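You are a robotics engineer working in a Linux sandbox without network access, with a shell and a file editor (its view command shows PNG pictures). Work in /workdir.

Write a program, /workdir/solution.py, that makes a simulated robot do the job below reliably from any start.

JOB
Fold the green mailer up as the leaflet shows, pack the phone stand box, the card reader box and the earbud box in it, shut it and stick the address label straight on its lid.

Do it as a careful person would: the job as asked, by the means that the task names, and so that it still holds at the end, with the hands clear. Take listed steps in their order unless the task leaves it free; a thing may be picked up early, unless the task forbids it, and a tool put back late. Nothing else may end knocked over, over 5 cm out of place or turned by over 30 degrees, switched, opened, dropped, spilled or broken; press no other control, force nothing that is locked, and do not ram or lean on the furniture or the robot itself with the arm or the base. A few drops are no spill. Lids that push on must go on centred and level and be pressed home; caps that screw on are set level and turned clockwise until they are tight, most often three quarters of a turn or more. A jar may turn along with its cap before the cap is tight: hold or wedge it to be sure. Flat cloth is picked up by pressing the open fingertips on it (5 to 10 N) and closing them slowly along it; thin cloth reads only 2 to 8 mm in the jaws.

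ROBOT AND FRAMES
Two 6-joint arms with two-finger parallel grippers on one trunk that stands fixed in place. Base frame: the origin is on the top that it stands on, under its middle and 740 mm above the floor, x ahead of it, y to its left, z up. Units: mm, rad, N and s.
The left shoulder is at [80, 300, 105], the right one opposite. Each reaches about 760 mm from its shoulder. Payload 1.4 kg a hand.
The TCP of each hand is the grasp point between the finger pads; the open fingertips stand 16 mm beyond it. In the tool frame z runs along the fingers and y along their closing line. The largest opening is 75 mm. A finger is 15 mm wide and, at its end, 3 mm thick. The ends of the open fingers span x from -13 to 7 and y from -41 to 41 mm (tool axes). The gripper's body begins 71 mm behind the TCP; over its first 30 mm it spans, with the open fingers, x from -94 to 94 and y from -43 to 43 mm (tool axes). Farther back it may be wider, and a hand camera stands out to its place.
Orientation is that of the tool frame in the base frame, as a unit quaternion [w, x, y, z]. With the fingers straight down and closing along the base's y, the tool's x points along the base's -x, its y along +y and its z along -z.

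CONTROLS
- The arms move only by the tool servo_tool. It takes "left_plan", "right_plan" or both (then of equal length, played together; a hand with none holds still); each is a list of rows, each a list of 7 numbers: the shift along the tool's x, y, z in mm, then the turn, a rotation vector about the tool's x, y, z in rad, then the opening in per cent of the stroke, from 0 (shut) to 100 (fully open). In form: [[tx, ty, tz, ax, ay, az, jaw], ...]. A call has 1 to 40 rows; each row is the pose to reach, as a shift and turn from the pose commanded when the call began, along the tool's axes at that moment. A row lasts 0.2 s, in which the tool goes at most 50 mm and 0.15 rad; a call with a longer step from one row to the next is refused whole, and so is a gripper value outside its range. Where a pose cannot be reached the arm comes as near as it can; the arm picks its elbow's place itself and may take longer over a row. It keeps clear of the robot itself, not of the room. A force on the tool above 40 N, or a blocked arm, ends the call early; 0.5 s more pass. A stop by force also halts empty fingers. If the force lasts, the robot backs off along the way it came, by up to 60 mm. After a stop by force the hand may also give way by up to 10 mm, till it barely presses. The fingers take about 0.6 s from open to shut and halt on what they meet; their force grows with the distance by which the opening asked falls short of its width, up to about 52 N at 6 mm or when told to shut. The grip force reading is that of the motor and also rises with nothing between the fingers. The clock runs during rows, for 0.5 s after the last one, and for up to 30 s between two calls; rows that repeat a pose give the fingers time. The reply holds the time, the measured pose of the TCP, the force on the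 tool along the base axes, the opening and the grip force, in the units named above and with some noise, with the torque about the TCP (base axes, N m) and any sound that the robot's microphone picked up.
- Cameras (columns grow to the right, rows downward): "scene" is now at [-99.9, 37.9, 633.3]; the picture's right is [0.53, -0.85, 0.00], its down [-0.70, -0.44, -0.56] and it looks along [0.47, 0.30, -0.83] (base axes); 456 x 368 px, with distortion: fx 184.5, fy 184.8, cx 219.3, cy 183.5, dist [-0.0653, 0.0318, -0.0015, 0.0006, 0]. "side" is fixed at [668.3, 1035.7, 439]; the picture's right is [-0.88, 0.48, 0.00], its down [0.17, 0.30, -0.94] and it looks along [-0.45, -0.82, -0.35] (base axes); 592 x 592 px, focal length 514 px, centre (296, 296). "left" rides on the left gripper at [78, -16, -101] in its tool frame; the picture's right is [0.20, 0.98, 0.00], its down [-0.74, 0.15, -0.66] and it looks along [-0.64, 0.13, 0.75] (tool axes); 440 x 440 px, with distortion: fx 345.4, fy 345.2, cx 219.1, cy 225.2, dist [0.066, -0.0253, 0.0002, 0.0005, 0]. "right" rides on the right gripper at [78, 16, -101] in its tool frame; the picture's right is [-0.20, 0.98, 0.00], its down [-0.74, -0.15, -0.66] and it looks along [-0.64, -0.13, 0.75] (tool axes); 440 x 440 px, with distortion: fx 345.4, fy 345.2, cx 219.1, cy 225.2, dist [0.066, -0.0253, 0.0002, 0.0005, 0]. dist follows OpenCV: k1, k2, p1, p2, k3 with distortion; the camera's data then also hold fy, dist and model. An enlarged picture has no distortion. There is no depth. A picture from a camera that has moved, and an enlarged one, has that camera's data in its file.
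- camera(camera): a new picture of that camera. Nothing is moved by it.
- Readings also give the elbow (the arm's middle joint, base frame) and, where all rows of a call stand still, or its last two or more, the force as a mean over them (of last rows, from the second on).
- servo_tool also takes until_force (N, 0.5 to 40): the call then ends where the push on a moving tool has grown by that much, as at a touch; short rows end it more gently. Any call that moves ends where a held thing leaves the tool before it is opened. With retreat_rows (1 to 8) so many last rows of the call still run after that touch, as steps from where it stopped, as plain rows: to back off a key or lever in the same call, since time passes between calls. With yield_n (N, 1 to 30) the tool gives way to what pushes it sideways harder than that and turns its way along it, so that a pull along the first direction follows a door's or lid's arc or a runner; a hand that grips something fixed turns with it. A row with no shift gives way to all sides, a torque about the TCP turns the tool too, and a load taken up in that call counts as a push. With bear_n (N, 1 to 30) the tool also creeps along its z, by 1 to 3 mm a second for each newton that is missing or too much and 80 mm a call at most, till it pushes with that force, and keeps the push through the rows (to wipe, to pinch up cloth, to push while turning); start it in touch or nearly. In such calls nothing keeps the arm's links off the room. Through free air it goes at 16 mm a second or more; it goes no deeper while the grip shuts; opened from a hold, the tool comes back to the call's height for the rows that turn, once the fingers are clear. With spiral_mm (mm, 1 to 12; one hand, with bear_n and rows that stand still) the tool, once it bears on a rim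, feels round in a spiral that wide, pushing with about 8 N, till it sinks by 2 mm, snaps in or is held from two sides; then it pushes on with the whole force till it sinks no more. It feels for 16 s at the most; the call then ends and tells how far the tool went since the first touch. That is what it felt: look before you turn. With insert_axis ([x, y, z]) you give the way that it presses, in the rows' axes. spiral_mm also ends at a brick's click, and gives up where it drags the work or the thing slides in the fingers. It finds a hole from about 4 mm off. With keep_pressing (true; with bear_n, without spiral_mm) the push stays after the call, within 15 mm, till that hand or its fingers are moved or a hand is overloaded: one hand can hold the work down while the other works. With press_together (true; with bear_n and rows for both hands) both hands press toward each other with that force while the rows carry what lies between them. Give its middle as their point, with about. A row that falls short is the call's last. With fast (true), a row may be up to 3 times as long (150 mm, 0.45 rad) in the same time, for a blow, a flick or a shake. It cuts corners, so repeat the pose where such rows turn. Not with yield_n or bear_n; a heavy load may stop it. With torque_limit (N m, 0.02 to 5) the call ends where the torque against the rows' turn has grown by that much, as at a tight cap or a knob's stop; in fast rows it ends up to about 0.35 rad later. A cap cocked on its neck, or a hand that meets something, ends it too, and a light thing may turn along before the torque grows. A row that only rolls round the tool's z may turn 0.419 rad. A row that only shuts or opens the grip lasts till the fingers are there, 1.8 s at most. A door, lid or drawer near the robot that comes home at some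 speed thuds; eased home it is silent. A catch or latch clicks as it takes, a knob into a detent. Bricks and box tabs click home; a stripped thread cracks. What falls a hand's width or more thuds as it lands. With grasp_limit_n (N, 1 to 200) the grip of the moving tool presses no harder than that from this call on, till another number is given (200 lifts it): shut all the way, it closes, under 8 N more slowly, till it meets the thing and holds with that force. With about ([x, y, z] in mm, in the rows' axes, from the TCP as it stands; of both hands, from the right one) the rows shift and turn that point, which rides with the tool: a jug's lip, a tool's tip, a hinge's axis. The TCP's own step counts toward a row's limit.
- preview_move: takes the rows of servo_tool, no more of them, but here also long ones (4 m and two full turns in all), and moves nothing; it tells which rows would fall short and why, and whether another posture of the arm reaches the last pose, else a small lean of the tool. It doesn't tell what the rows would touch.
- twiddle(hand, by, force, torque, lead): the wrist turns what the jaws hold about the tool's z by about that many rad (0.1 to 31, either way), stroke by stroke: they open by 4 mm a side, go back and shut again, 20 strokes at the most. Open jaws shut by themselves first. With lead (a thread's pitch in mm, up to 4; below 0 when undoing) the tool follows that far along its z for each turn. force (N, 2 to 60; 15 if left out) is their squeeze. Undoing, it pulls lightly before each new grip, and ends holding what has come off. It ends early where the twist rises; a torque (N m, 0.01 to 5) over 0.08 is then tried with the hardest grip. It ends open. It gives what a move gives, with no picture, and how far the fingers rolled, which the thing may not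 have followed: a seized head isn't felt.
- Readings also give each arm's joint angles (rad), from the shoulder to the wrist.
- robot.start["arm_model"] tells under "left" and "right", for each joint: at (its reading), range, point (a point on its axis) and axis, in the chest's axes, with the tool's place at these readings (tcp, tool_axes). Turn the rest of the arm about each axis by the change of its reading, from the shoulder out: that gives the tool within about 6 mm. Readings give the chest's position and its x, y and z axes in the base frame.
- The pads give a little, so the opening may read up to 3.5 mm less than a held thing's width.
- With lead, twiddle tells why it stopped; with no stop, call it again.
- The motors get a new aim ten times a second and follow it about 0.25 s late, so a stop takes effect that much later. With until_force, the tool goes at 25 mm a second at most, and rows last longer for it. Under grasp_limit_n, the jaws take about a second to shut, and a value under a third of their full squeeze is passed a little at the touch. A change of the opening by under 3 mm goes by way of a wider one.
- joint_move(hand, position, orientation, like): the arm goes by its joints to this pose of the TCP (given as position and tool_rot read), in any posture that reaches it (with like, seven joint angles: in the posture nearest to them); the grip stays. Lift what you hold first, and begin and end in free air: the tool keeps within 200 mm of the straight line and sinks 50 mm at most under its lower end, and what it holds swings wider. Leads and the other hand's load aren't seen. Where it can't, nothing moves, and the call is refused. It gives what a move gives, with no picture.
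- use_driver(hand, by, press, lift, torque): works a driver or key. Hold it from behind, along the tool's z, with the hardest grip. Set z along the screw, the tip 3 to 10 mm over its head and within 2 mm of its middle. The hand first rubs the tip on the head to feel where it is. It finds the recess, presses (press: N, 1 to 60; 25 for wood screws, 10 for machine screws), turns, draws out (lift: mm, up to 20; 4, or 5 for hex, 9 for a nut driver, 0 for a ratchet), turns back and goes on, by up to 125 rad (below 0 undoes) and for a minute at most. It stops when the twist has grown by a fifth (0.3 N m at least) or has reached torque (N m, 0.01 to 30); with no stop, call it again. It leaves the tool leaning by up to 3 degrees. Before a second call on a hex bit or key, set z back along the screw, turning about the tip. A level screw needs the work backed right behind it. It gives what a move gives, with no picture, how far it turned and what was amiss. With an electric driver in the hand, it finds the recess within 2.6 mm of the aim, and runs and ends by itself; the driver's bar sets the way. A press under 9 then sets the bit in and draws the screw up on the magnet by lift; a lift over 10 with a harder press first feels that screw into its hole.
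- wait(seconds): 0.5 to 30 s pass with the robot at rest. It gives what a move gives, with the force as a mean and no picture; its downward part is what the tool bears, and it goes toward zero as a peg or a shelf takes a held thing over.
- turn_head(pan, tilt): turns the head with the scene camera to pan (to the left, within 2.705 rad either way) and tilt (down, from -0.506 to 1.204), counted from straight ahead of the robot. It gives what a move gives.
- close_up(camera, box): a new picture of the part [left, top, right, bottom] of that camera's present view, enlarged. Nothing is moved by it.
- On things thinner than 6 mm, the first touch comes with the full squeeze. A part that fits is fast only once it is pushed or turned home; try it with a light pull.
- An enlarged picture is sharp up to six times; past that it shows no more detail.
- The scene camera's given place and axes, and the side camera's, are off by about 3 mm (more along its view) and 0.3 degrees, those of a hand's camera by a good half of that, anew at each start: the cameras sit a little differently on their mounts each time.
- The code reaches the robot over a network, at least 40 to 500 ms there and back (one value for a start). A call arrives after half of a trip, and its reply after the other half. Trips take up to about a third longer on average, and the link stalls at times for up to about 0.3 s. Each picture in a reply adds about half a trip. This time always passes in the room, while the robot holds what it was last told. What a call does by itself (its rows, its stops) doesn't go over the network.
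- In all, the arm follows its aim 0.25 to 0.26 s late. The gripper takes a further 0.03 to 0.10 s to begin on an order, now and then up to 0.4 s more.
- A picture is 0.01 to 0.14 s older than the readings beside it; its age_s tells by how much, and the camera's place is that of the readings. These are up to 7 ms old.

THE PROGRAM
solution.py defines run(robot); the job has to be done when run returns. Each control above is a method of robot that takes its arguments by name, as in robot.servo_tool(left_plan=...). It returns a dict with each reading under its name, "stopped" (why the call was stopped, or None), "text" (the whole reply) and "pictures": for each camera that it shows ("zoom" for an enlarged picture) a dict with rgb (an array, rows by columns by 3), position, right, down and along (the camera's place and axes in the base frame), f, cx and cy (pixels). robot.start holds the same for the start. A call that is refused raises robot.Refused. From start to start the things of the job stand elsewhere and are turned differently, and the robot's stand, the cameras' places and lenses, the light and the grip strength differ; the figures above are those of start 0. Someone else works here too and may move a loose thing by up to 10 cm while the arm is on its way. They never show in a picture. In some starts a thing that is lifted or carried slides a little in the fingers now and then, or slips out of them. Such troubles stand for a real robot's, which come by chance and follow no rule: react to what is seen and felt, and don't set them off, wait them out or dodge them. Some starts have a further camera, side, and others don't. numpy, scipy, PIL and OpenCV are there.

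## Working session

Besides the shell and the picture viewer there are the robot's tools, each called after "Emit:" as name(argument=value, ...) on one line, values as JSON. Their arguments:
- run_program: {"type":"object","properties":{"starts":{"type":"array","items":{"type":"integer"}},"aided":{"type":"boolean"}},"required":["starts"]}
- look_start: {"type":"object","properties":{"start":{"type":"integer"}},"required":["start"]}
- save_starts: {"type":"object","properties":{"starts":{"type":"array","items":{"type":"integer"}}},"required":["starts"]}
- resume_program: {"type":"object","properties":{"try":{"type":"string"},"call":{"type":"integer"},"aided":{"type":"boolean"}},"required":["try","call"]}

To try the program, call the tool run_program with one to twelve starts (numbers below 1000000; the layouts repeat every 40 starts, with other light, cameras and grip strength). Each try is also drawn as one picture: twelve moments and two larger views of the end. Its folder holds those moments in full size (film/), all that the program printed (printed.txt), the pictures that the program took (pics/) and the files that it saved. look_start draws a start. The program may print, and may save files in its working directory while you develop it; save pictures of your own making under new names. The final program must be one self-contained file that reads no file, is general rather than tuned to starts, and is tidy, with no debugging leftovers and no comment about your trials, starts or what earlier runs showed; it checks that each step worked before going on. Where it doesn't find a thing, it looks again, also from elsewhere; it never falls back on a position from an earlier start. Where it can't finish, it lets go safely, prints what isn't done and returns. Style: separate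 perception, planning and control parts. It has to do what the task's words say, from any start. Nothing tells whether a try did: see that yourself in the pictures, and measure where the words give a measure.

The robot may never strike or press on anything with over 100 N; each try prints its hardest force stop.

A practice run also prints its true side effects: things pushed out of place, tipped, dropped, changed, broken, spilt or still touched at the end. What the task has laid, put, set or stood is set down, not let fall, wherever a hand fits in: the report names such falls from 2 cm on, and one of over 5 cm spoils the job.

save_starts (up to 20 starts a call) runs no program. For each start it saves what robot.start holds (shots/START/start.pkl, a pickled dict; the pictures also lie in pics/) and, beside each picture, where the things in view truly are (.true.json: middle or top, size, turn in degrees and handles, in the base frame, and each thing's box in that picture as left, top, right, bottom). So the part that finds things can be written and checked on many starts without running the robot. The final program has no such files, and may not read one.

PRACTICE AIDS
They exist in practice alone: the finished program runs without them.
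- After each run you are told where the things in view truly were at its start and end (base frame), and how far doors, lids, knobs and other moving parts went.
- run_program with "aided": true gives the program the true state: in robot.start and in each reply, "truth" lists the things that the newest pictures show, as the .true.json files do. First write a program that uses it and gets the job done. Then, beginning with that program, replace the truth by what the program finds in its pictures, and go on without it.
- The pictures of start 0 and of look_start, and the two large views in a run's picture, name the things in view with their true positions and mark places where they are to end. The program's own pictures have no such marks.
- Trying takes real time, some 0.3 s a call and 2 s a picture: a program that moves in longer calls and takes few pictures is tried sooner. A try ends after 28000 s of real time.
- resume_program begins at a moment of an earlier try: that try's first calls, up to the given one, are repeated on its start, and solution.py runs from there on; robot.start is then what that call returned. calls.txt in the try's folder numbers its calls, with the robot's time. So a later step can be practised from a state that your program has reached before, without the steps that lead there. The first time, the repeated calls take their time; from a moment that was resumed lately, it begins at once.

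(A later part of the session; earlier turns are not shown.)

Emit:
run_program(starts=[18,0,23,9,21,25], aided=true)

```text
start 18: the program ran to its end; ended at 297 s after 165 calls; force stops 0; side effects: none; picture: runs/058_start18/film.png
truly, at the start (base frame, mm): green mailer middle [271.0, 169.0, 2.0], turned 103.0 degrees; phone stand box middle [226.0, -181.0, 9.0], turned -142.0 degrees; green mailer inside top [267.0, 168.0, 3.0], turned 103.0 degrees; card reader box middle [108.0, -107.0, 9.0], turned -79.0 degrees; earbud box middle [344.0, -295.0, 10.0], turned -116.0 degrees; address label middle [263.0, 490.0, 75.0], turned 51.0 degrees; green mailer right front ear middle [332.0, 314.0, 2.0], turned to -0.0 degrees (shut 90.0, open 0.0); green mailer front wall middle [362.0, 190.0, 2.0], turned to 0.0 degrees (shut 90.0, open 0.0); green mailer right outer wall middle [240.0, 301.0, 2.0], turned to 0.0 degrees (shut 90.0, open 0.0); green mailer right wall top middle [232.0, 336.0, 2.0], turned to 0.0 degrees (shut 90.0, open 0.0); green mailer right inner wall middle [224.0, 371.0, 2.0], turned to 0.0 degrees (shut 90.0, open 0.0); green mailer left front ear middle [391.0, 66.0, 2.0], turned to -0.0 degrees (shut 90.0, open 0.0); green mailer right back ear middle [152.0, 272.0, 2.0], turned to 0.0 degrees (shut 90.0, open 0.0); label feeder middle [235.0, 514.0, 38.0], turned 51.0 degrees; green mailer back wall middle [179.0, 147.0, 2.0], turned to -0.0 degrees (shut 90.0, open 0.0); green mailer left inner wall middle [319.0, -33.0, 2.0], turned to 0.0 degrees (shut 90.0, open 0.0)
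truly, at the end (base frame, mm): green mailer middle [323.0, 31.0, 2.0], turned 70.0 degrees; phone stand box middle [147.0, -478.0, 9.0], turned -135.0 degrees; green mailer inside top [320.0, 33.0, 3.0], turned 70.0 degrees; card reader box middle [75.0, 548.0, 9.0], turned 45.0 degrees; earbud box middle [344.0, -295.0, 10.0], turned -116.0 degrees; address label middle [263.0, 490.0, 75.0], turned 51.0 degrees; green mailer front wall middle [399.0, 3.0, 28.0], turned to 54.0 degrees (shut 90.0, open 0.0); green mailer left front ear middle [354.0, -116.0, 27.0], turned to 0.0 degrees (shut 90.0, open 0.0); green mailer left outer wall middle [276.0, -96.0, 2.0], turned to 0.0 degrees (shut 90.0, open 0.0); green mailer right front ear middle [443.0, 123.0, 27.0], turned to 0.0 degrees (shut 90.0, open 0.0); green mailer left wall top middle [264.0, -130.0, 2.0], turned to -0.0 degrees (shut 90.0, open 0.0); green mailer back wall middle [235.0, 64.0, 2.0], turned to -0.0 degrees (shut 90.0, open 0.0); green mailer left inner wall middle [251.0, -163.0, 2.0], turned to -0.0 degrees (shut 90.0, open 0.0); green mailer left back ear middle [192.0, -56.0, 2.0], turned to 0.3 degrees (shut 90.0, open 0.0); green mailer right outer wall middle [371.0, 159.0, 2.0], turned to 0.0 degrees (shut 90.0, open 0.0); green mailer right wall top middle [383.0, 192.0, 2.0], turned to -0.0 degrees (shut 90.0, open 0.0)
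truly, parts that move: green mailer right front ear turns from 90 (shut) to 0 (open) degrees: -0 at the start, -0 to -0 on the way, 0 at the end; green mailer front wall turns from 90 (shut) to 0 (open) degrees: 0 at the start, 0 to 109.5 on the way, 54 at the end; green mailer right outer wall turns from 90 (shut) to 0 (open) degrees: 0 at the start, 0 to 0.4 on the way, 0 at the end; green mailer right wall top turns from 90 (shut) to 0 (open) degrees: 0 at the start, -0.1 to 0 on the way, -0 at the end; green mailer right inner wall turns from 90 (shut) to 0 (open) degrees: 0 at the start, -0.1 to 0 on the way, -0.1 at the end; green mailer left front ear turns from 90 (shut) to 0 (open) degrees: -0 at the start, -0 to -0 on the way, 0 at the end; green mailer right back ear turns from 90 (shut) to 0 (open) degrees: 0 at the start, 0 to 0.2 on the way, 0.2 at the end; green mailer back wall turns from 90 (shut) to 0 (open) degrees: -0 at the start, -0.1 to 0.7 on the way, -0 at the end
Trouble('stopped in row 12 (right hand): the held thing left the tool; the commanded pose is now the

start 0: the program ran to its end; ended at 255 s after 134 calls; force stops 0; side effects: none; picture: runs/058_start0/film.png
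truly, at the start (base frame, mm): green mailer middle [305.0, 333.0, 2.0], turned 73.0 degrees; phone stand box middle [251.0, -45.0, 9.0], turned 80.0 degrees; green mailer inside top [301.0, 335.0, 3.0], turned 73.0 degrees; card reader box middle [118.0, 27.0, 9.0], turned 21.0 degrees; earbud box middle [341.0, -77.0, 10.0], turned 153.0 degrees; address label middle [181.0, 617.0, 75.0], turned 76.0 degrees; green mailer front wall middle [394.0, 306.0, 2.0], turned to 0.0 degrees (shut 90.0, open 0.0); green mailer left front ear middle [356.0, 184.0, 2.0], turned to -0.0 degrees (shut 90.0, open 0.0); green mailer right front ear middle [431.0, 428.0, 2.0], turned to -0.0 degrees (shut 90.0, open 0.0); green mailer left outer wall middle [265.0, 203.0, 2.0], turned to 0.0 degrees (shut 90.0, open 0.0); green mailer right outer wall middle [345.0, 463.0, 2.0], turned to 0.0 degrees (shut 90.0, open 0.0); green mailer left wall top middle [254.0, 169.0, 2.0], turned to 0.0 degrees (shut 90.0, open 0.0); green mailer back wall middle [215.0, 361.0, 2.0], turned to -0.0 degrees (shut 90.0, open 0.0); green mailer right wall top middle [355.0, 498.0, 2.0], turned to 0.0 degrees (shut 90.0, open 0.0); green mailer left inner wall middle [244.0, 135.0, 2.0], turned to 0.0 degrees (shut 90.0, open 0.0); green mailer left back ear middle [179.0, 239.0, 2.0], turned to 0.0 degrees (shut 90.0, open 0.0)
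truly, at the end (base frame, mm): green mailer middle [301.0, 334.0, 2.0], turned 74.0 degrees; phone stand box middle [251.0, -45.0, 9.0], turned 80.0 degrees; green mailer inside top [297.0, 335.0, 3.0], turned 74.0 degrees; card reader box middle [275.0, -326.0, 9.0], turned -1.0 degrees; earbud box middle [320.0, 642.0, 10.0], turned -135.0 degrees; address label middle [181.0, 617.0, 75.0], turned 76.0 degrees; green mailer front wall middle [378.0, 311.0, 27.0], turned to 53.2 degrees (shut 90.0, open 0.0); green mailer right front ear middle [414.0, 433.0, 27.0], turned to 0.0 degrees (shut 90.0, open 0.0); green mailer right outer wall middle [339.0, 464.0, 2.0], turned to 0.1 degrees (shut 90.0, open 0.0); green mailer right wall top middle [350.0, 498.0, 2.0], turned to -0.0 degrees (shut 90.0, open 0.0); green mailer left front ear middle [342.0, 189.0, 27.0], turned to 0.0 degrees (shut 90.0, open 0.0); green mailer right inner wall middle [360.0, 532.0, 2.0], turned to -0.0 degrees (shut 90.0, open 0.0); green mailer back wall middle [211.0, 360.0, 2.0], turned to -0.0 degrees (shut 90.0, open 0.0); green mailer right back ear middle [248.0, 482.0, 2.0], turned to 0.0 degrees (shut 90.0, open 0.0); green mailer left outer wall middle [262.0, 203.0, 2.0], turned to 0.0 degrees (shut 90.0, open 0.0); green mailer left wall top middle [252.0, 169.0, 2.0], turned to -0.0 degrees (shut 90.0, open 0.0)
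truly, parts that move: green mailer front wall turns from 90 (shut) to 0 (open) degrees: 0 at the start, 0 to 105.6 on the way, 53.2 at the end; green mailer left front ear turns from 90 (shut) to 0 (open) degrees: -0 at the start, -0 to -0 on the way, 0 at the end; green mailer right front ear turns from 90 (shut) to 0 (open) degrees: -0 at the start, -0 to -0 on the way, 0 at the end; green mailer left outer wall turns from 90 (shut) to 0 (open) degrees: 0 at the start, 0 to 0.1 on the way, 0 at the end; green mailer right outer wall turns from 90 (shut) to 0 (open) degrees: 0 at the start, 0 to 0.3 on the way, 0.1 at the end; green mailer left wall top turns from 90 (shut) to 0 (open) degrees: 0 at the start, 0 to 0 on the way, -0 at the end; green mailer back wall turns from 90 (shut) to 0 (open) degrees: -0 at the start, -0.1 to -0 on the way, -0 at the end; green mailer right wall top turns from 90 (shut) to 0 (open) degrees: 0 at the start, 0 to 0 on the way, -0 at the end
Trouble('no way to do it was found')

start 23: the program ran to its end; ended at 534 s after 245 calls; force stops 0; side effects: order label feed tipped; order label feed on the floor; order label on the floor; picture: runs/058_start23/film.png
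truly, at the start (base frame, mm): green mailer middle [259.0, 95.0, 2.0], turned 86.0 degrees; phone stand box middle [284.0, -264.0, 9.0], turned 64.0 degrees; green mailer inside top [255.0, 95.0, 3.0], turned 86.0 degrees; card reader box middle [3.0, -109.0, 9.0], turned 95.0 degrees; earbud box middle [328.0, -152.0, 10.0], turned -24.0 degrees; address label middle [266.0, 519.0, 75.0], turned 106.0 degrees; green mailer right front ear middle [360.0, 216.0, 2.0], turned to -0.0 degrees (shut 90.0, open 0.0); green mailer right inner wall middle [272.0, 301.0, 2.0], turned to 0.0 degrees (shut 90.0, open 0.0); green mailer right wall top middle [270.0, 266.0, 2.0], turned to 0.0 degrees (shut 90.0, open 0.0); green mailer right outer wall middle [268.0, 230.0, 2.0], turned to 0.0 degrees (shut 90.0, open 0.0); green mailer front wall middle [352.0, 89.0, 2.0], turned to 0.0 degrees (shut 90.0, open 0.0); green mailer right back ear middle [175.0, 228.0, 2.0], turned to 0.0 degrees (shut 90.0, open 0.0); green mailer left inner wall middle [246.0, -112.0, 2.0], turned to 0.0 degrees (shut 90.0, open 0.0); label feeder middle [230.0, 509.0, 38.0], turned 106.0 degrees; green mailer left front ear middle [343.0, -38.0, 2.0], turned to -0.0 degrees (shut 90.0, open 0.0); green mailer left wall top middle [248.0, -77.0, 2.0], turned to 0.0 degrees (shut 90.0, open 0.0)
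truly, at the end (base frame, mm): green mailer middle [347.0, 25.0, 2.0], turned 71.0 degrees; phone stand box middle [249.0, -446.0, 9.0], turned 0.0 degrees; green mailer inside top [343.0, 26.0, 3.0], turned 71.0 degrees; earbud box middle [69.0, 538.0, 10.0], turned 46.0 degrees; address label middle [448.0, 311.0, -740.0], turned -36.0 degrees; green mailer right inner wall middle [414.0, 218.0, 14.0], turned to 21.9 degrees (shut 90.0, open 0.0); green mailer right wall top middle [403.0, 187.0, 2.0], turned to -0.5 degrees (shut 90.0, open 0.0); green mailer right back ear middle [309.0, 173.0, 23.0], turned to 0.7 degrees (shut 90.0, open 0.0); green mailer right outer wall middle [391.0, 153.0, 2.0], turned to 0.6 degrees (shut 90.0, open 0.0); green mailer right front ear middle [457.0, 118.0, 33.0], turned to -25.5 degrees (shut 90.0, open 0.0); green mailer right lid wing middle [241.0, 184.0, 89.0], turned to 0.6 degrees (shut 90.0, open 0.0); green mailer tuck flap middle [143.0, 96.0, 150.0], turned to 0.0 degrees (shut 90.0, open 0.0); green mailer lid middle [203.0, 75.0, 88.0], turned to 0.2 degrees (shut 90.0, open 0.0); green mailer back wall middle [266.0, 53.0, 24.0], turned to 43.7 degrees (shut 90.0, open 0.0); green mailer front wall middle [404.0, 5.0, 34.0], turned to 90.4 degrees (shut 90.0, open 0.0); green mailer left back ear middle [226.0, -68.0, 23.0], turned to 0.8 degrees (shut 90.0, open 0.0)
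truly, parts that move: green mailer right front ear turns from 90 (shut) to 0 (open) degrees: -0 at the start, -47.7 to 0.2 on the way, -25.5 at the end; green mailer right inner wall turns from 90 (shut) to 0 (open) degrees: 0 at the start, -1.2 to 52.7 on the way, 21.9 at the end; green mailer right wall top turns from 90 (shut) to 0 (open) degrees: 0 at the start, -0.6 to 5.5 on the way, -0.5 at the end; green mailer right outer wall turns from 90 (shut) to 0 (open) degrees: 0 at the start, -0.2 to 2 on the way, 0.6 at the end; green mailer front wall turns from 90 (shut) to 0 (open) degrees: 0 at the start, 0 to 153.1 on the way, 90.4 at the end; green mailer right back ear turns from 90 (shut) to 0 (open) degrees: 0 at the start, 0 to 0.7 on the way, 0.7 at the end; green mailer left inner wall turns from 90 (shut) to 0 (open) degrees: 0 at the start, -0.6 to 60.8 on the way, 29.6 at the end; green mailer left front ear turns from 90 (shut) to 0 (open) degrees: -0 at the start, -47.7 to 0.2 on the way, -25.5 at the end
Trouble('right hand out of reach, approached as far as the arm can: row 11 (row 11: the arm would me

start 9: the program ran to its end; ended at 344 s after 189 calls; force stops 0; side effects: none; picture: runs/058_start9/film.png
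truly, at the start (base frame, mm): green mailer middle [296.0, 206.0, 2.0], turned 77.0 degrees; phone stand box middle [236.0, -88.0, 9.0], turned -79.0 degrees; green mailer inside top [292.0, 207.0, 3.0], turned 77.0 degrees; card reader box middle [102.0, -4.0, 9.0], turned 67.0 degrees; earbud box middle [354.0, -126.0, 10.0], turned -66.0 degrees; address label middle [48.0, 491.0, 75.0], turned 83.0 degrees; green mailer right front ear middle [415.0, 308.0, 2.0], turned to -0.0 degrees (shut 90.0, open 0.0); green mailer right outer wall middle [327.0, 338.0, 2.0], turned to 0.0 degrees (shut 90.0, open 0.0); green mailer right wall top middle [336.0, 373.0, 2.0], turned to 0.0 degrees (shut 90.0, open 0.0); green mailer front wall middle [387.0, 184.0, 2.0], turned to 0.0 degrees (shut 90.0, open 0.0); green mailer right inner wall middle [344.0, 407.0, 2.0], turned to 0.0 degrees (shut 90.0, open 0.0); green mailer right back ear middle [235.0, 351.0, 2.0], turned to 0.0 degrees (shut 90.0, open 0.0); green mailer back wall middle [204.0, 228.0, 2.0], turned to -0.0 degrees (shut 90.0, open 0.0); green mailer left front ear middle [356.0, 60.0, 2.0], turned to -0.0 degrees (shut 90.0, open 0.0); green mailer left outer wall middle [264.0, 74.0, 2.0], turned to 0.0 degrees (shut 90.0, open 0.0); green mailer right lid wing middle [141.0, 362.0, 2.0], turned to 0.0 degrees (shut 90.0, open 0.0)
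truly, at the end (base frame, mm): green mailer middle [262.0, 220.0, 2.0], turned 73.0 degrees; phone stand box middle [201.0, 620.0, 9.0], turned 0.0 degrees; green mailer inside top [258.0, 221.0, 3.0], turned 73.0 degrees; card reader box middle [274.0, -375.0, 9.0], turned 44.0 degrees; earbud box middle [76.0, 671.0, 10.0], turned 1.0 degrees; address label middle [48.0, 491.0, 75.0], turned 83.0 degrees; green mailer front wall middle [352.0, 193.0, 2.0], turned to 0.0 degrees (shut 90.0, open 0.0); green mailer left front ear middle [314.0, 71.0, 2.0], turned to 0.3 degrees (shut 90.0, open 0.0); green mailer left outer wall middle [223.0, 89.0, 2.0], turned to 0.0 degrees (shut 90.0, open 0.0); green mailer left wall top middle [213.0, 55.0, 2.0], turned to -0.0 degrees (shut 90.0, open 0.0); green mailer right front ear middle [387.0, 315.0, 2.0], turned to 0.4 degrees (shut 90.0, open 0.0); green mailer left inner wall middle [203.0, 21.0, 2.0], turned to -0.0 degrees (shut 90.0, open 0.0); green mailer back wall middle [171.0, 247.0, 2.0], turned to 0.0 degrees (shut 90.0, open 0.0); green mailer left back ear middle [136.0, 124.0, 2.0], turned to 0.1 degrees (shut 90.0, open 0.0); green mailer right outer wall middle [300.0, 350.0, 2.0], turned to 0.0 degrees (shut 90.0, open 0.0); green mailer right wall top middle [311.0, 384.0, 2.0], turned to -0.0 degrees (shut 90.0, open 0.0)
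truly, parts that move: green mailer right front ear turns from 90 (shut) to 0 (open) degrees: -0 at the start, -0 to 0.4 on the way, 0.4 at the end; green mailer right outer wall turns from 90 (shut) to 0 (open) degrees: 0 at the start, 0 to 0.1 on the way, 0 at the end; green mailer right wall top turns from 90 (shut) to 0 (open) degrees: 0 at the start, 0 to 0 on the way, -0 at the end; green mailer front wall turns from 90 (shut) to 0 (open) degrees: 0 at the start, -0.6 to 0 on the way, 0 at the end; green mailer right inner wall turns from 90 (shut) to 0 (open) degrees: 0 at the start, 0 to 0 on the way, 0 at the end; green mailer right back ear turns from 90 (shut) to 0 (open) degrees: 0 at the start, 0 to 0 on the way, 0 at the end; green mailer back wall turns from 90 (shut) to 0 (open) degrees: -0 at the start, -0.1 to -0 on the way, 0 at the end; green mailer left front ear turns from 90 (shut) to 0 (open) degrees: -0 at the start, -0 to 0.3 on the way, 0.3 at the end
Trouble('the front flap did not stay up')

start 21: the program ran to its end; ended at 519 s after 254 calls; force stops 0; side effects: none; picture: runs/058_start21/film.png
truly, at the start (base frame, mm): green mailer middle [240.0, 190.0, 2.0], turned 65.0 degrees; phone stand box middle [224.0, -82.0, 9.0], turned -151.0 degrees; green mailer inside top [236.0, 192.0, 3.0], turned 65.0 degrees; card reader box middle [344.0, -87.0, 9.0], turned 114.0 degrees; earbud box middle [24.0, -104.0, 10.0], turned -20.0 degrees; address label middle [137.0, 562.0, 75.0], turned 63.0 degrees; green mailer right front ear middle [379.0, 265.0, 2.0], turned to -0.0 degrees (shut 90.0, open 0.0); green mailer right wall top middle [314.0, 345.0, 2.0], turned to 0.0 degrees (shut 90.0, open 0.0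); green mailer right outer wall middle [299.0, 313.0, 2.0], turned to 0.0 degrees (shut 90.0, open 0.0); green mailer right inner wall middle [329.0, 377.0, 2.0], turned to 0.0 degrees (shut 90.0, open 0.0); green mailer front wall middle [325.0, 150.0, 2.0], turned to 0.0 degrees (shut 90.0, open 0.0); green mailer right back ear middle [211.0, 345.0, 2.0], turned to 0.0 degrees (shut 90.0, open 0.0); green mailer back wall middle [155.0, 231.0, 2.0], turned to -0.0 degrees (shut 90.0, open 0.0); green mailer right lid wing middle [121.0, 375.0, 2.0], turned to 0.0 degrees (shut 90.0, open 0.0); green mailer left front ear middle [269.0, 35.0, 2.0], turned to -0.0 degrees (shut 90.0, open 0.0); green mailer left outer wall middle [182.0, 67.0, 2.0], turned to 0.0 degrees (shut 90.0, open 0.0)
truly, at the end (base frame, mm): green mailer middle [359.0, 21.0, 2.0], turned 90.0 degrees; phone stand box middle [274.0, -376.0, 9.0], turned 180.0 degrees; green mailer inside top [355.0, 21.0, 3.0], turned 90.0 degrees; card reader box middle [273.0, 571.0, 9.0], turned -135.0 degrees; earbud box middle [345.0, 497.0, 10.0], turned -1.0 degrees; address label middle [137.0, 562.0, 75.0], turned 63.0 degrees; green mailer front wall middle [420.0, 21.0, 34.0], turned to 89.6 degrees (shut 90.0, open 0.0); green mailer left front ear middle [431.0, -104.0, 33.0], turned to -23.7 degrees (shut 90.0, open 0.0); green mailer right front ear middle [431.0, 146.0, 33.0], turned to -23.7 degrees (shut 90.0, open 0.0); green mailer back wall middle [273.0, 21.0, 24.0], turned to 42.5 degrees (shut 90.0, open 0.0); green mailer left outer wall middle [359.0, -115.0, 2.0], turned to 0.5 degrees (shut 90.0, open 0.0); green mailer right outer wall middle [359.0, 157.0, 2.0], turned to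 0.5 degrees (shut 90.0, open 0.0); green mailer left wall top middle [359.0, -151.0, 2.0], turned to -0.2 degrees (shut 90.0, open 0.0); green mailer left back ear middle [274.0, -107.0, 23.0], turned to 0.4 degrees (shut 90.0, open 0.0); green mailer right wall top middle [359.0, 193.0, 2.0], turned to -1.0 degrees (shut 90.0, open 0.0); green mailer right back ear middle [274.0, 148.0, 23.0], turned to 0.3 degrees (shut 90.0, open 0.0)
truly, parts that move: green mailer right front ear turns from 90 (shut) to 0 (open) degrees: -0 at the start, -44.8 to -0 on the way, -23.7 at the end; green mailer right wall top turns from 90 (shut) to 0 (open) degrees: 0 at the start, -2.4 to 3.1 on the way, -1 at the end; green mailer right outer wall turns from 90 (shut) to 0 (open) degrees: 0 at the start, -0.2 to 1.6 on the way, 0.5 at the end; green mailer right inner wall turns from 90 (shut) to 0 (open) degrees: 0 at the start, -0.5 to 58 on the way, 20.8 at the end; green mailer front wall turns from 90 (shut) to 0 (open) degrees: 0 at the start, 0 to 152.3 on the way, 89.6 at the end; green mailer right back ear turns from 90 (shut) to 0 (open) degrees: 0 at the start, 0 to 0.4 on the way, 0.3 at the end; green mailer back wall turns from 90 (shut) to 0 (open) degrees: -0 at the start, -0.2 to 92.5 on the way, 42.5 at the end; green mailer right lid wing turns from 90 (shut) to 0 (open) degrees: 0 at the start, 0 to 0.5 on the way, 0.5 at the end
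Trouble('no way to do it was found')

start 25: the program ran to its end; ended at 1068 s after 538 calls; force stops 0; side effects: order left inner is still touched; picture: runs/058_start25/film.png
truly, at the start (base frame, mm): green mailer middle [312.0, 292.0, 2.0], turned 55.0 degrees; phone stand box middle [265.0, -29.0, 9.0], turned -42.0 degrees; green mailer inside top [309.0, 295.0, 3.0], turned 55.0 degrees; card reader box middle [85.0, 73.0, 9.0], turned 162.0 degrees; earbud box middle [311.0, -148.0, 10.0], turned -135.0 degrees; address label middle [118.0, 618.0, 75.0], turned 120.0 degrees; green mailer front wall middle [389.0, 239.0, 2.0], turned to 0.0 degrees (shut 90.0, open 0.0); green mailer right front ear middle [461.0, 344.0, 2.0], turned to -0.0 degrees (shut 90.0, open 0.0); green mailer right outer wall middle [390.0, 404.0, 2.0], turned to 0.0 degrees (shut 90.0, open 0.0); green mailer right wall top middle [411.0, 433.0, 2.0], turned to 0.0 degrees (shut 90.0, open 0.0); green mailer right inner wall middle [431.0, 462.0, 2.0], turned to 0.0 degrees (shut 90.0, open 0.0); green mailer back wall middle [235.0, 346.0, 2.0], turned to -0.0 degrees (shut 90.0, open 0.0); green mailer right back ear middle [309.0, 450.0, 2.0], turned to 0.0 degrees (shut 90.0, open 0.0); green mailer left front ear middle [316.0, 135.0, 2.0], turned to -0.0 degrees (shut 90.0, open 0.0); green mailer left outer wall middle [235.0, 181.0, 2.0], turned to 0.0 degrees (shut 90.0, open 0.0); green mailer left wall top middle [214.0, 151.0, 2.0], turned to 0.0 degrees (shut 90.0, open 0.0)
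truly, at the end (base frame, mm): green mailer middle [316.0, -7.0, 2.0], turned -61.0 degrees; phone stand box middle [272.0, 644.0, 9.0], turned 44.0 degrees; green mailer inside top [319.0, -5.0, 3.0], turned -61.0 degrees; card reader box middle [277.0, -325.0, 9.0], turned 180.0 degrees; earbud box middle [371.0, 717.0, 10.0], turned -45.0 degrees; address label middle [118.0, 618.0, 75.0], turned 120.0 degrees; green mailer left wall top middle [266.0, 82.0, 70.0], turned to 23.9 degrees (shut 90.0, open 0.0); green mailer left inner wall middle [281.0, 55.0, 61.0], turned to 88.5 degrees (shut 90.0, open 0.0); green mailer left outer wall middle [266.0, 83.0, 34.0], turned to 89.8 degrees (shut 90.0, open 0.0); green mailer left front ear middle [237.0, 64.0, 33.0], turned to 89.6 degrees (shut 90.0, open 0.0); green mailer left back ear middle [307.0, 99.0, 39.0], turned to 96.1 degrees (shut 90.0, open 0.0); green mailer right front ear middle [335.0, -113.0, 33.0], turned to 86.3 degrees (shut 90.0, open 0.0); green mailer front wall middle [261.0, -37.0, 34.0], turned to 88.9 degrees (shut 90.0, open 0.0); green mailer right back ear middle [403.0, -74.0, 39.0], turned to 86.9 degrees (shut 90.0, open 0.0); green mailer right outer wall middle [375.0, -114.0, 28.0], turned to 53.0 degrees (shut 90.0, open 0.0); green mailer right wall top middle [386.0, -133.0, 56.0], turned to 0.9 degrees (shut 90.0, open 0.0)
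truly, parts that move: green mailer front wall turns from 90 (shut) to 0 (open) degrees: 0 at the start, 0 to 152.8 on the way, 88.9 at the end; green mailer right front ear turns from 90 (shut) to 0 (open) degrees: -0 at the start, -46.7 to 139.6 on the way, 86.3 at the end; green mailer right outer wall turns from 90 (shut) to 0 (open) degrees: 0 at the start, -0.2 to 102.3 on the way, 53 at the end; green mailer right wall top turns from 90 (shut) to 0 (open) degrees: 0 at the start, -0.3 to 14 on the way, 0.9 at the end; green mailer right inner wall turns from 90 (shut) to 0 (open) degrees: 0 at the start, -0.4 to 53.6 on the way, 25.1 at the end; green mailer back wall turns from 90 (shut) to 0 (open) degrees: -0 at the start, -0.1 to 144 on the way, 73.6 at the end; green mailer right back ear turns from 90 (shut) to 0 (open) degrees: 0 at the start, -7.2 to 147.8 on the way, 86.9 at the end; green mailer left front ear turns from 90 (shut) to 0 (open) degrees: -0 at the start, -46.7 to 153.1 on the way, 89.6 at the end
Trouble('stopped in row 1 (left hand): the held thing left the tool; the commanded pose is now the m
```

```bash
cd /workdir; for s in 18 0 23 9 21 25; do echo == $s; grep -v '^  [^ ]' runs/058_start$s/log.txt | grep -v '^   \[' | grep -v '^PLAN' | cut -c1-230 | grep -v '^    [a-z^]'; done
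```

```text
== 18
DONE survey call 39 t=76 [270. 169.] 13 
DONE park phon call 56 t=101 [270. 169.] 13 
park: the card reader box is not where it was
DONE park card call 84 t=152 [269. 168.] 13 
DONE park earb call 85 t=154 [269. 168.] 13 
DONE pf call 108 t=202 [269. 167.] 14 front=54
move_mailer: stopped in row 12 (left hand): the held thing left the tool; the commanded pose is now the measured one
move_mailer: stopped in row 12 (right hand): the held thing left the tool; the commanded pose is now the measured one
Traceback (most recent call last):
<run_path>.Trouble: stopped in row 12 (right hand): the held thing left the tool; the commanded pose is now the measured one
== 0
DONE survey call 38 t=87 [307. 335.] -17 
DONE park phon call 39 t=89 [307. 335.] -17 
DONE park card call 58 t=120 [307. 335.] -17 
DONE park earb call 78 t=162 [306. 335.] -17 
lift: the front flap did not stay up
DONE pf call 126 t=248 [302. 334.] -16 front=53
move_mailer: no way to do it was found
move_mailer: no way to do it was found
Traceback (most recent call last):
<run_path>.Trouble: no way to do it was found
== 23
DONE survey call 37 t=70 [257.  94.] -4 
DONE park phon call 56 t=97 [257.  94.] -4 
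DONE park card call 57 t=99 [257.  94.] -4 
DONE park earb call 76 t=133 [256.  94.] -4 
lift: the front flap did not stay up
DONE pf call 129 t=232 [248.  98.] -4 front=64
DONE slide call 144 t=262 [347.  23.] -20 front=66
DONE pi- call 171 t=319 [348.  27.] -19 front=66 inner-=30
DONE pi+ call 190 t=355 [345.  23.] -18 front=66 inner+=22 inner-=30
DONE bend call 205 t=402 [343.  23.] -19 front=90 fe+=-26 inner+=22 fe-=-26 inner-=30
DONE crease call 224 t=460 [345.  24.] -19 front=90 back=44 fe+=-26 inner+=22 fe-=-26 inner-=30
stand_back: right hand out of reach, approached as far as the arm can: row 1 (row 1: the arm would meet the robot's body; short by 9.0 mm and 0.07 rad)
stand_back: right hand out of reach, approached as far as the arm can: row 11 (row 11: the arm would meet the other arm; short by 8.0 mm and 0.035 rad)
Traceback (most recent call last):
<run_path>.Trouble: right hand out of reach, approached as far as the arm can: row 11 (row 11: the arm would meet the other arm; short by 8.0 mm and 0.035 rad)
== 9
DONE survey call 39 t=80 [295. 206.] -14 
DONE park phon call 60 t=130 [294. 206.] -14 
park: right hand out of reach, approached as far as the arm can: row 1 (row 1: the arm would meet the robot's body; short by 15.0 mm and 0.017 rad)
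DONE park card call 86 t=169 [294. 206.] -13 
DONE park earb call 103 t=209 [294. 206.] -13 
lift: the front flap did not stay up
lift: the front flap did not stay up
lift: the front flap did not stay up
lift: the front flap did not stay up
Traceback (most recent call last):
<run_path>.Trouble: the front flap did not stay up
== 21
DONE survey call 38 t=71 [239. 190.] -25 
DONE park phon call 57 t=100 [239. 190.] -25 
park: the card reader box is not where it was
DONE park card call 90 t=148 [238. 190.] -25 
park: left hand out of reach, approached as far as the arm can: row 2 (row 2: the arm would meet the robot's body; short by 9.0 mm and 0.0 rad)
DONE park earb call 124 t=198 [238. 190.] -25 
DONE pf call 147 t=248 [245. 188.] -26 front=74
DONE slide call 160 t=277 [350.  21.] -21 front=74
DONE pi- call 186 t=332 [350.  21.] -20 front=74 inner-=27
DONE pi+ call 205 t=367 [348.  18.] -21 front=73 inner+=20 inner-=27
DONE bend call 220 t=408 [347.  18.] -20 front=90 fe+=-24 inner+=21 fe-=-24 inner-=27
DONE crease call 239 t=470 [348.  19.] -21 front=90 back=43 fe+=-24 inner+=21 fe-=-24 inner-=27
stand_back: no way to do it was found
stand_back: no way to do it was found
Traceback (most recent call last):
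<run_path>.Trouble: no way to do it was found
== 25
DONE survey call 38 t=72 [312. 293.] -35 
DONE park phon call 59 t=118 [312. 293.] -35 
DONE park card call 75 t=144 [312. 293.] -35 
DONE park earb call 91 t=178 [311. 293.] -35 
DONE pf call 118 t=235 [308. 293.] -34 front=63
DONE slide call 133 t=265 [351.  22.] -21 front=70
lift: the inner- flap did not stay up
DONE pi- call 181 t=333 [350.  24.] -21 front=70 inner-=22
DONE pi+ call 200 t=364 [350.  23.] -21 front=69 inner+=23 inner-=22
DONE bend call 215 t=408 [348.  25.] -22 front=90 fe+=-25 inner+=23 fe-=-25 inner-=22
DONE crease call 234 t=470 [353.  27.] -23 front=90 back=44 fe+=-25 inner+=23 fe-=-25 inner-=22
DONE back call 263 t=560 [362.  26.] -26 front=90 back=84 fe+=-25 inner+=23 fe-=-25 be-=-7 inner-=22
DONE front ear- call 288 t=628 [362.  26.] -26 front=84 back=84 fe+=-25 be+=-7 inner+=23 fe-=87 be-=-7 inner-=22
DONE back ear- call 322 t=700 [309.  -1.] 0 front=90 back=77 fe+=-25 be+=-7 inner+=23 fe-=87 be-=89 inner-=21
DONE front ear+ call 348 t=758 [317.   1.] -5 front=78 back=77 fe+=59 be+=-7 inner+=23 fe-=86 be-=89 inner-=21
DONE back ear+ call 369 t=801 [317.   1.] -5 front=78 back=73 fe+=59 be+=87 inner+=23 fe-=86 be-=89 inner-=21
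   see left False 28/84 err [-1  1] 0.0
DONE curl- call 397 t=848 [317.   0.] -5 front=74 back=68 fe+=59 be+=87 inner+=23 fe-=87 be-=89 outer-=55 top-=4 inner-=23
   see right False 32/92 err [-1  0] 0.2
   see scene False 117/301 err [0 1] -0.2
DONE curl+ call 423 t=898 [318.   0.] -5 front=74 back=68 fe+=78 be+=87 outer+=55 inner+=26 fe-=87 be-=89 outer-=55 top-=4 inner-=23
   see right False 10/67 err [13 26] 0.0
   see right False 28/89 err [ 9 22] 0.0
   see right False 18/81 err [13 27] 1.0
   see right False 17/77 err [ 9 22] 0.0
move_mailer: the mailer did not follow
DONE turn- call 501 t=990 [291.  70.] -30 front=90 back=69 fe+=87 be+=87 outer+=57 inner+=25 fe-=87 be-=89 outer-=51 top-=4 inner-=23
lock_side: stopped in row 1 (left hand): the held thing left the tool; the commanded pose is now the measured one
Traceback (most recent call last):
<run_path>.Trouble: stopped in row 1 (left hand): the held thing left the tool; the commanded pose is now the measured one
```

```bash
cd /workdir; for s in 18 0 23 9 21 25; do ls -l --time-style=+%T runs/058_start$s/ | grep -E 'log.txt|ck_survey|calls.txt|film.png' | awk '{printf "%s %s | ",$6,$7}'; echo; done; ls runs/058_start25 | head -150 | tr '\n' ' '; sed -n 1,5p runs/058_start25/calls.txt; awk '{print $3}' runs/058_start25/calls.txt | sort | uniq -c | sort -rn | head
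```

```text
00:00:00 calls.txt | 00:42:55 ck_survey_76.4.pkl | 00:00:00 film.png | 00:50:12 log.txt | 
00:00:00 calls.txt | 00:42:42 ck_survey_86.6.pkl | 00:00:00 film.png | 00:47:43 log.txt | 
00:00:00 calls.txt | 00:42:46 ck_survey_69.8.pkl | 00:00:00 film.png | 00:58:50 log.txt | 
00:00:00 calls.txt | 00:42:36 ck_survey_80.2.pkl | 00:00:00 film.png | 00:50:46 log.txt | 
00:00:00 calls.txt | 00:42:30 ck_survey_71.0.pkl | 00:00:00 film.png | 00:59:10 log.txt | 
00:00:00 calls.txt | 00:42:23 ck_survey_71.7.pkl | 00:00:00 film.png | 01:17:57 log.txt | 
calls.txt ck_back_559.6.pkl ck_back_ear+_801.0.pkl ck_back_ear-_700.4.pkl ck_bend_408.5.pkl ck_crease_469.9.pkl ck_curl+_897.9.pkl ck_curl-_847.9.pkl ck_front_ear+_757.8.pkl ck_front_ear-_628.0.pkl ck_park_card_143.8.pkl ck_park_earb_177.7.pkl ck_park_phon_117.5.pkl ck_pf_235.0.pkl ck_pi+_364.5.pkl ck_pi-_332.7.pkl ck_slide_265.0.pkl ck_survey_71.7.pkl ck_turn-_990.1.pkl film film.png log.txt pics printed.txt s01_side.png s02_side.png s03_side.png s04_side.png s05_side.png s06_side.png s07_side.png s08_side.png s09_side.png s10_side.png s11_side.png s12_side.png s13_side.png s14_side.png s15_side.png s16_side.png s17_side.png s18_side.png s19_side.png s20_side.png s21_side.png s22_side.png s23_side.png s24_side.png solution.py v001.pkl v002.pkl v003.pkl v004.pkl v005.pkl v006.pkl v007.pkl v008.pkl v009.pkl v010.pkl v011.pkl v012.pkl v013.pkl v014.pkl v015.pkl v016.pkl v017.pkl v018.pkl v019.pkl v020.pkl v021.pkl v022.pkl v023.pkl v024.pkl v025.pkl v026.pkl v027.pkl v028.pkl v029.pkl v030.pkl v031.pkl v032.pkl v033.pkl v034.pkl v035.pkl v036.pkl v037.pkl v038.pkl v039.pkl v040.pkl v041.pkl v042.pkl v043.pkl v044.pkl v045.pkl v046.pkl v047.pkl v048.pkl v049.pkl v050.pkl v051.pkl v052.pkl v053.pkl v054.pkl v055.pkl v056.pkl v057.pkl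 v058.pkl v059.pkl v060.pkl v061.pkl v062.pkl v063.pkl v064.pkl v065.pkl v066.pkl v067.pkl v068.pkl v069.pkl v070.pkl v071.pkl v072.pkl v073.pkl 1 1.1 s close_up
2 1.8 s close_up
3 2.1 s close_up
4 2.4 s close_up
5 2.8 s close_up
    538 s
```

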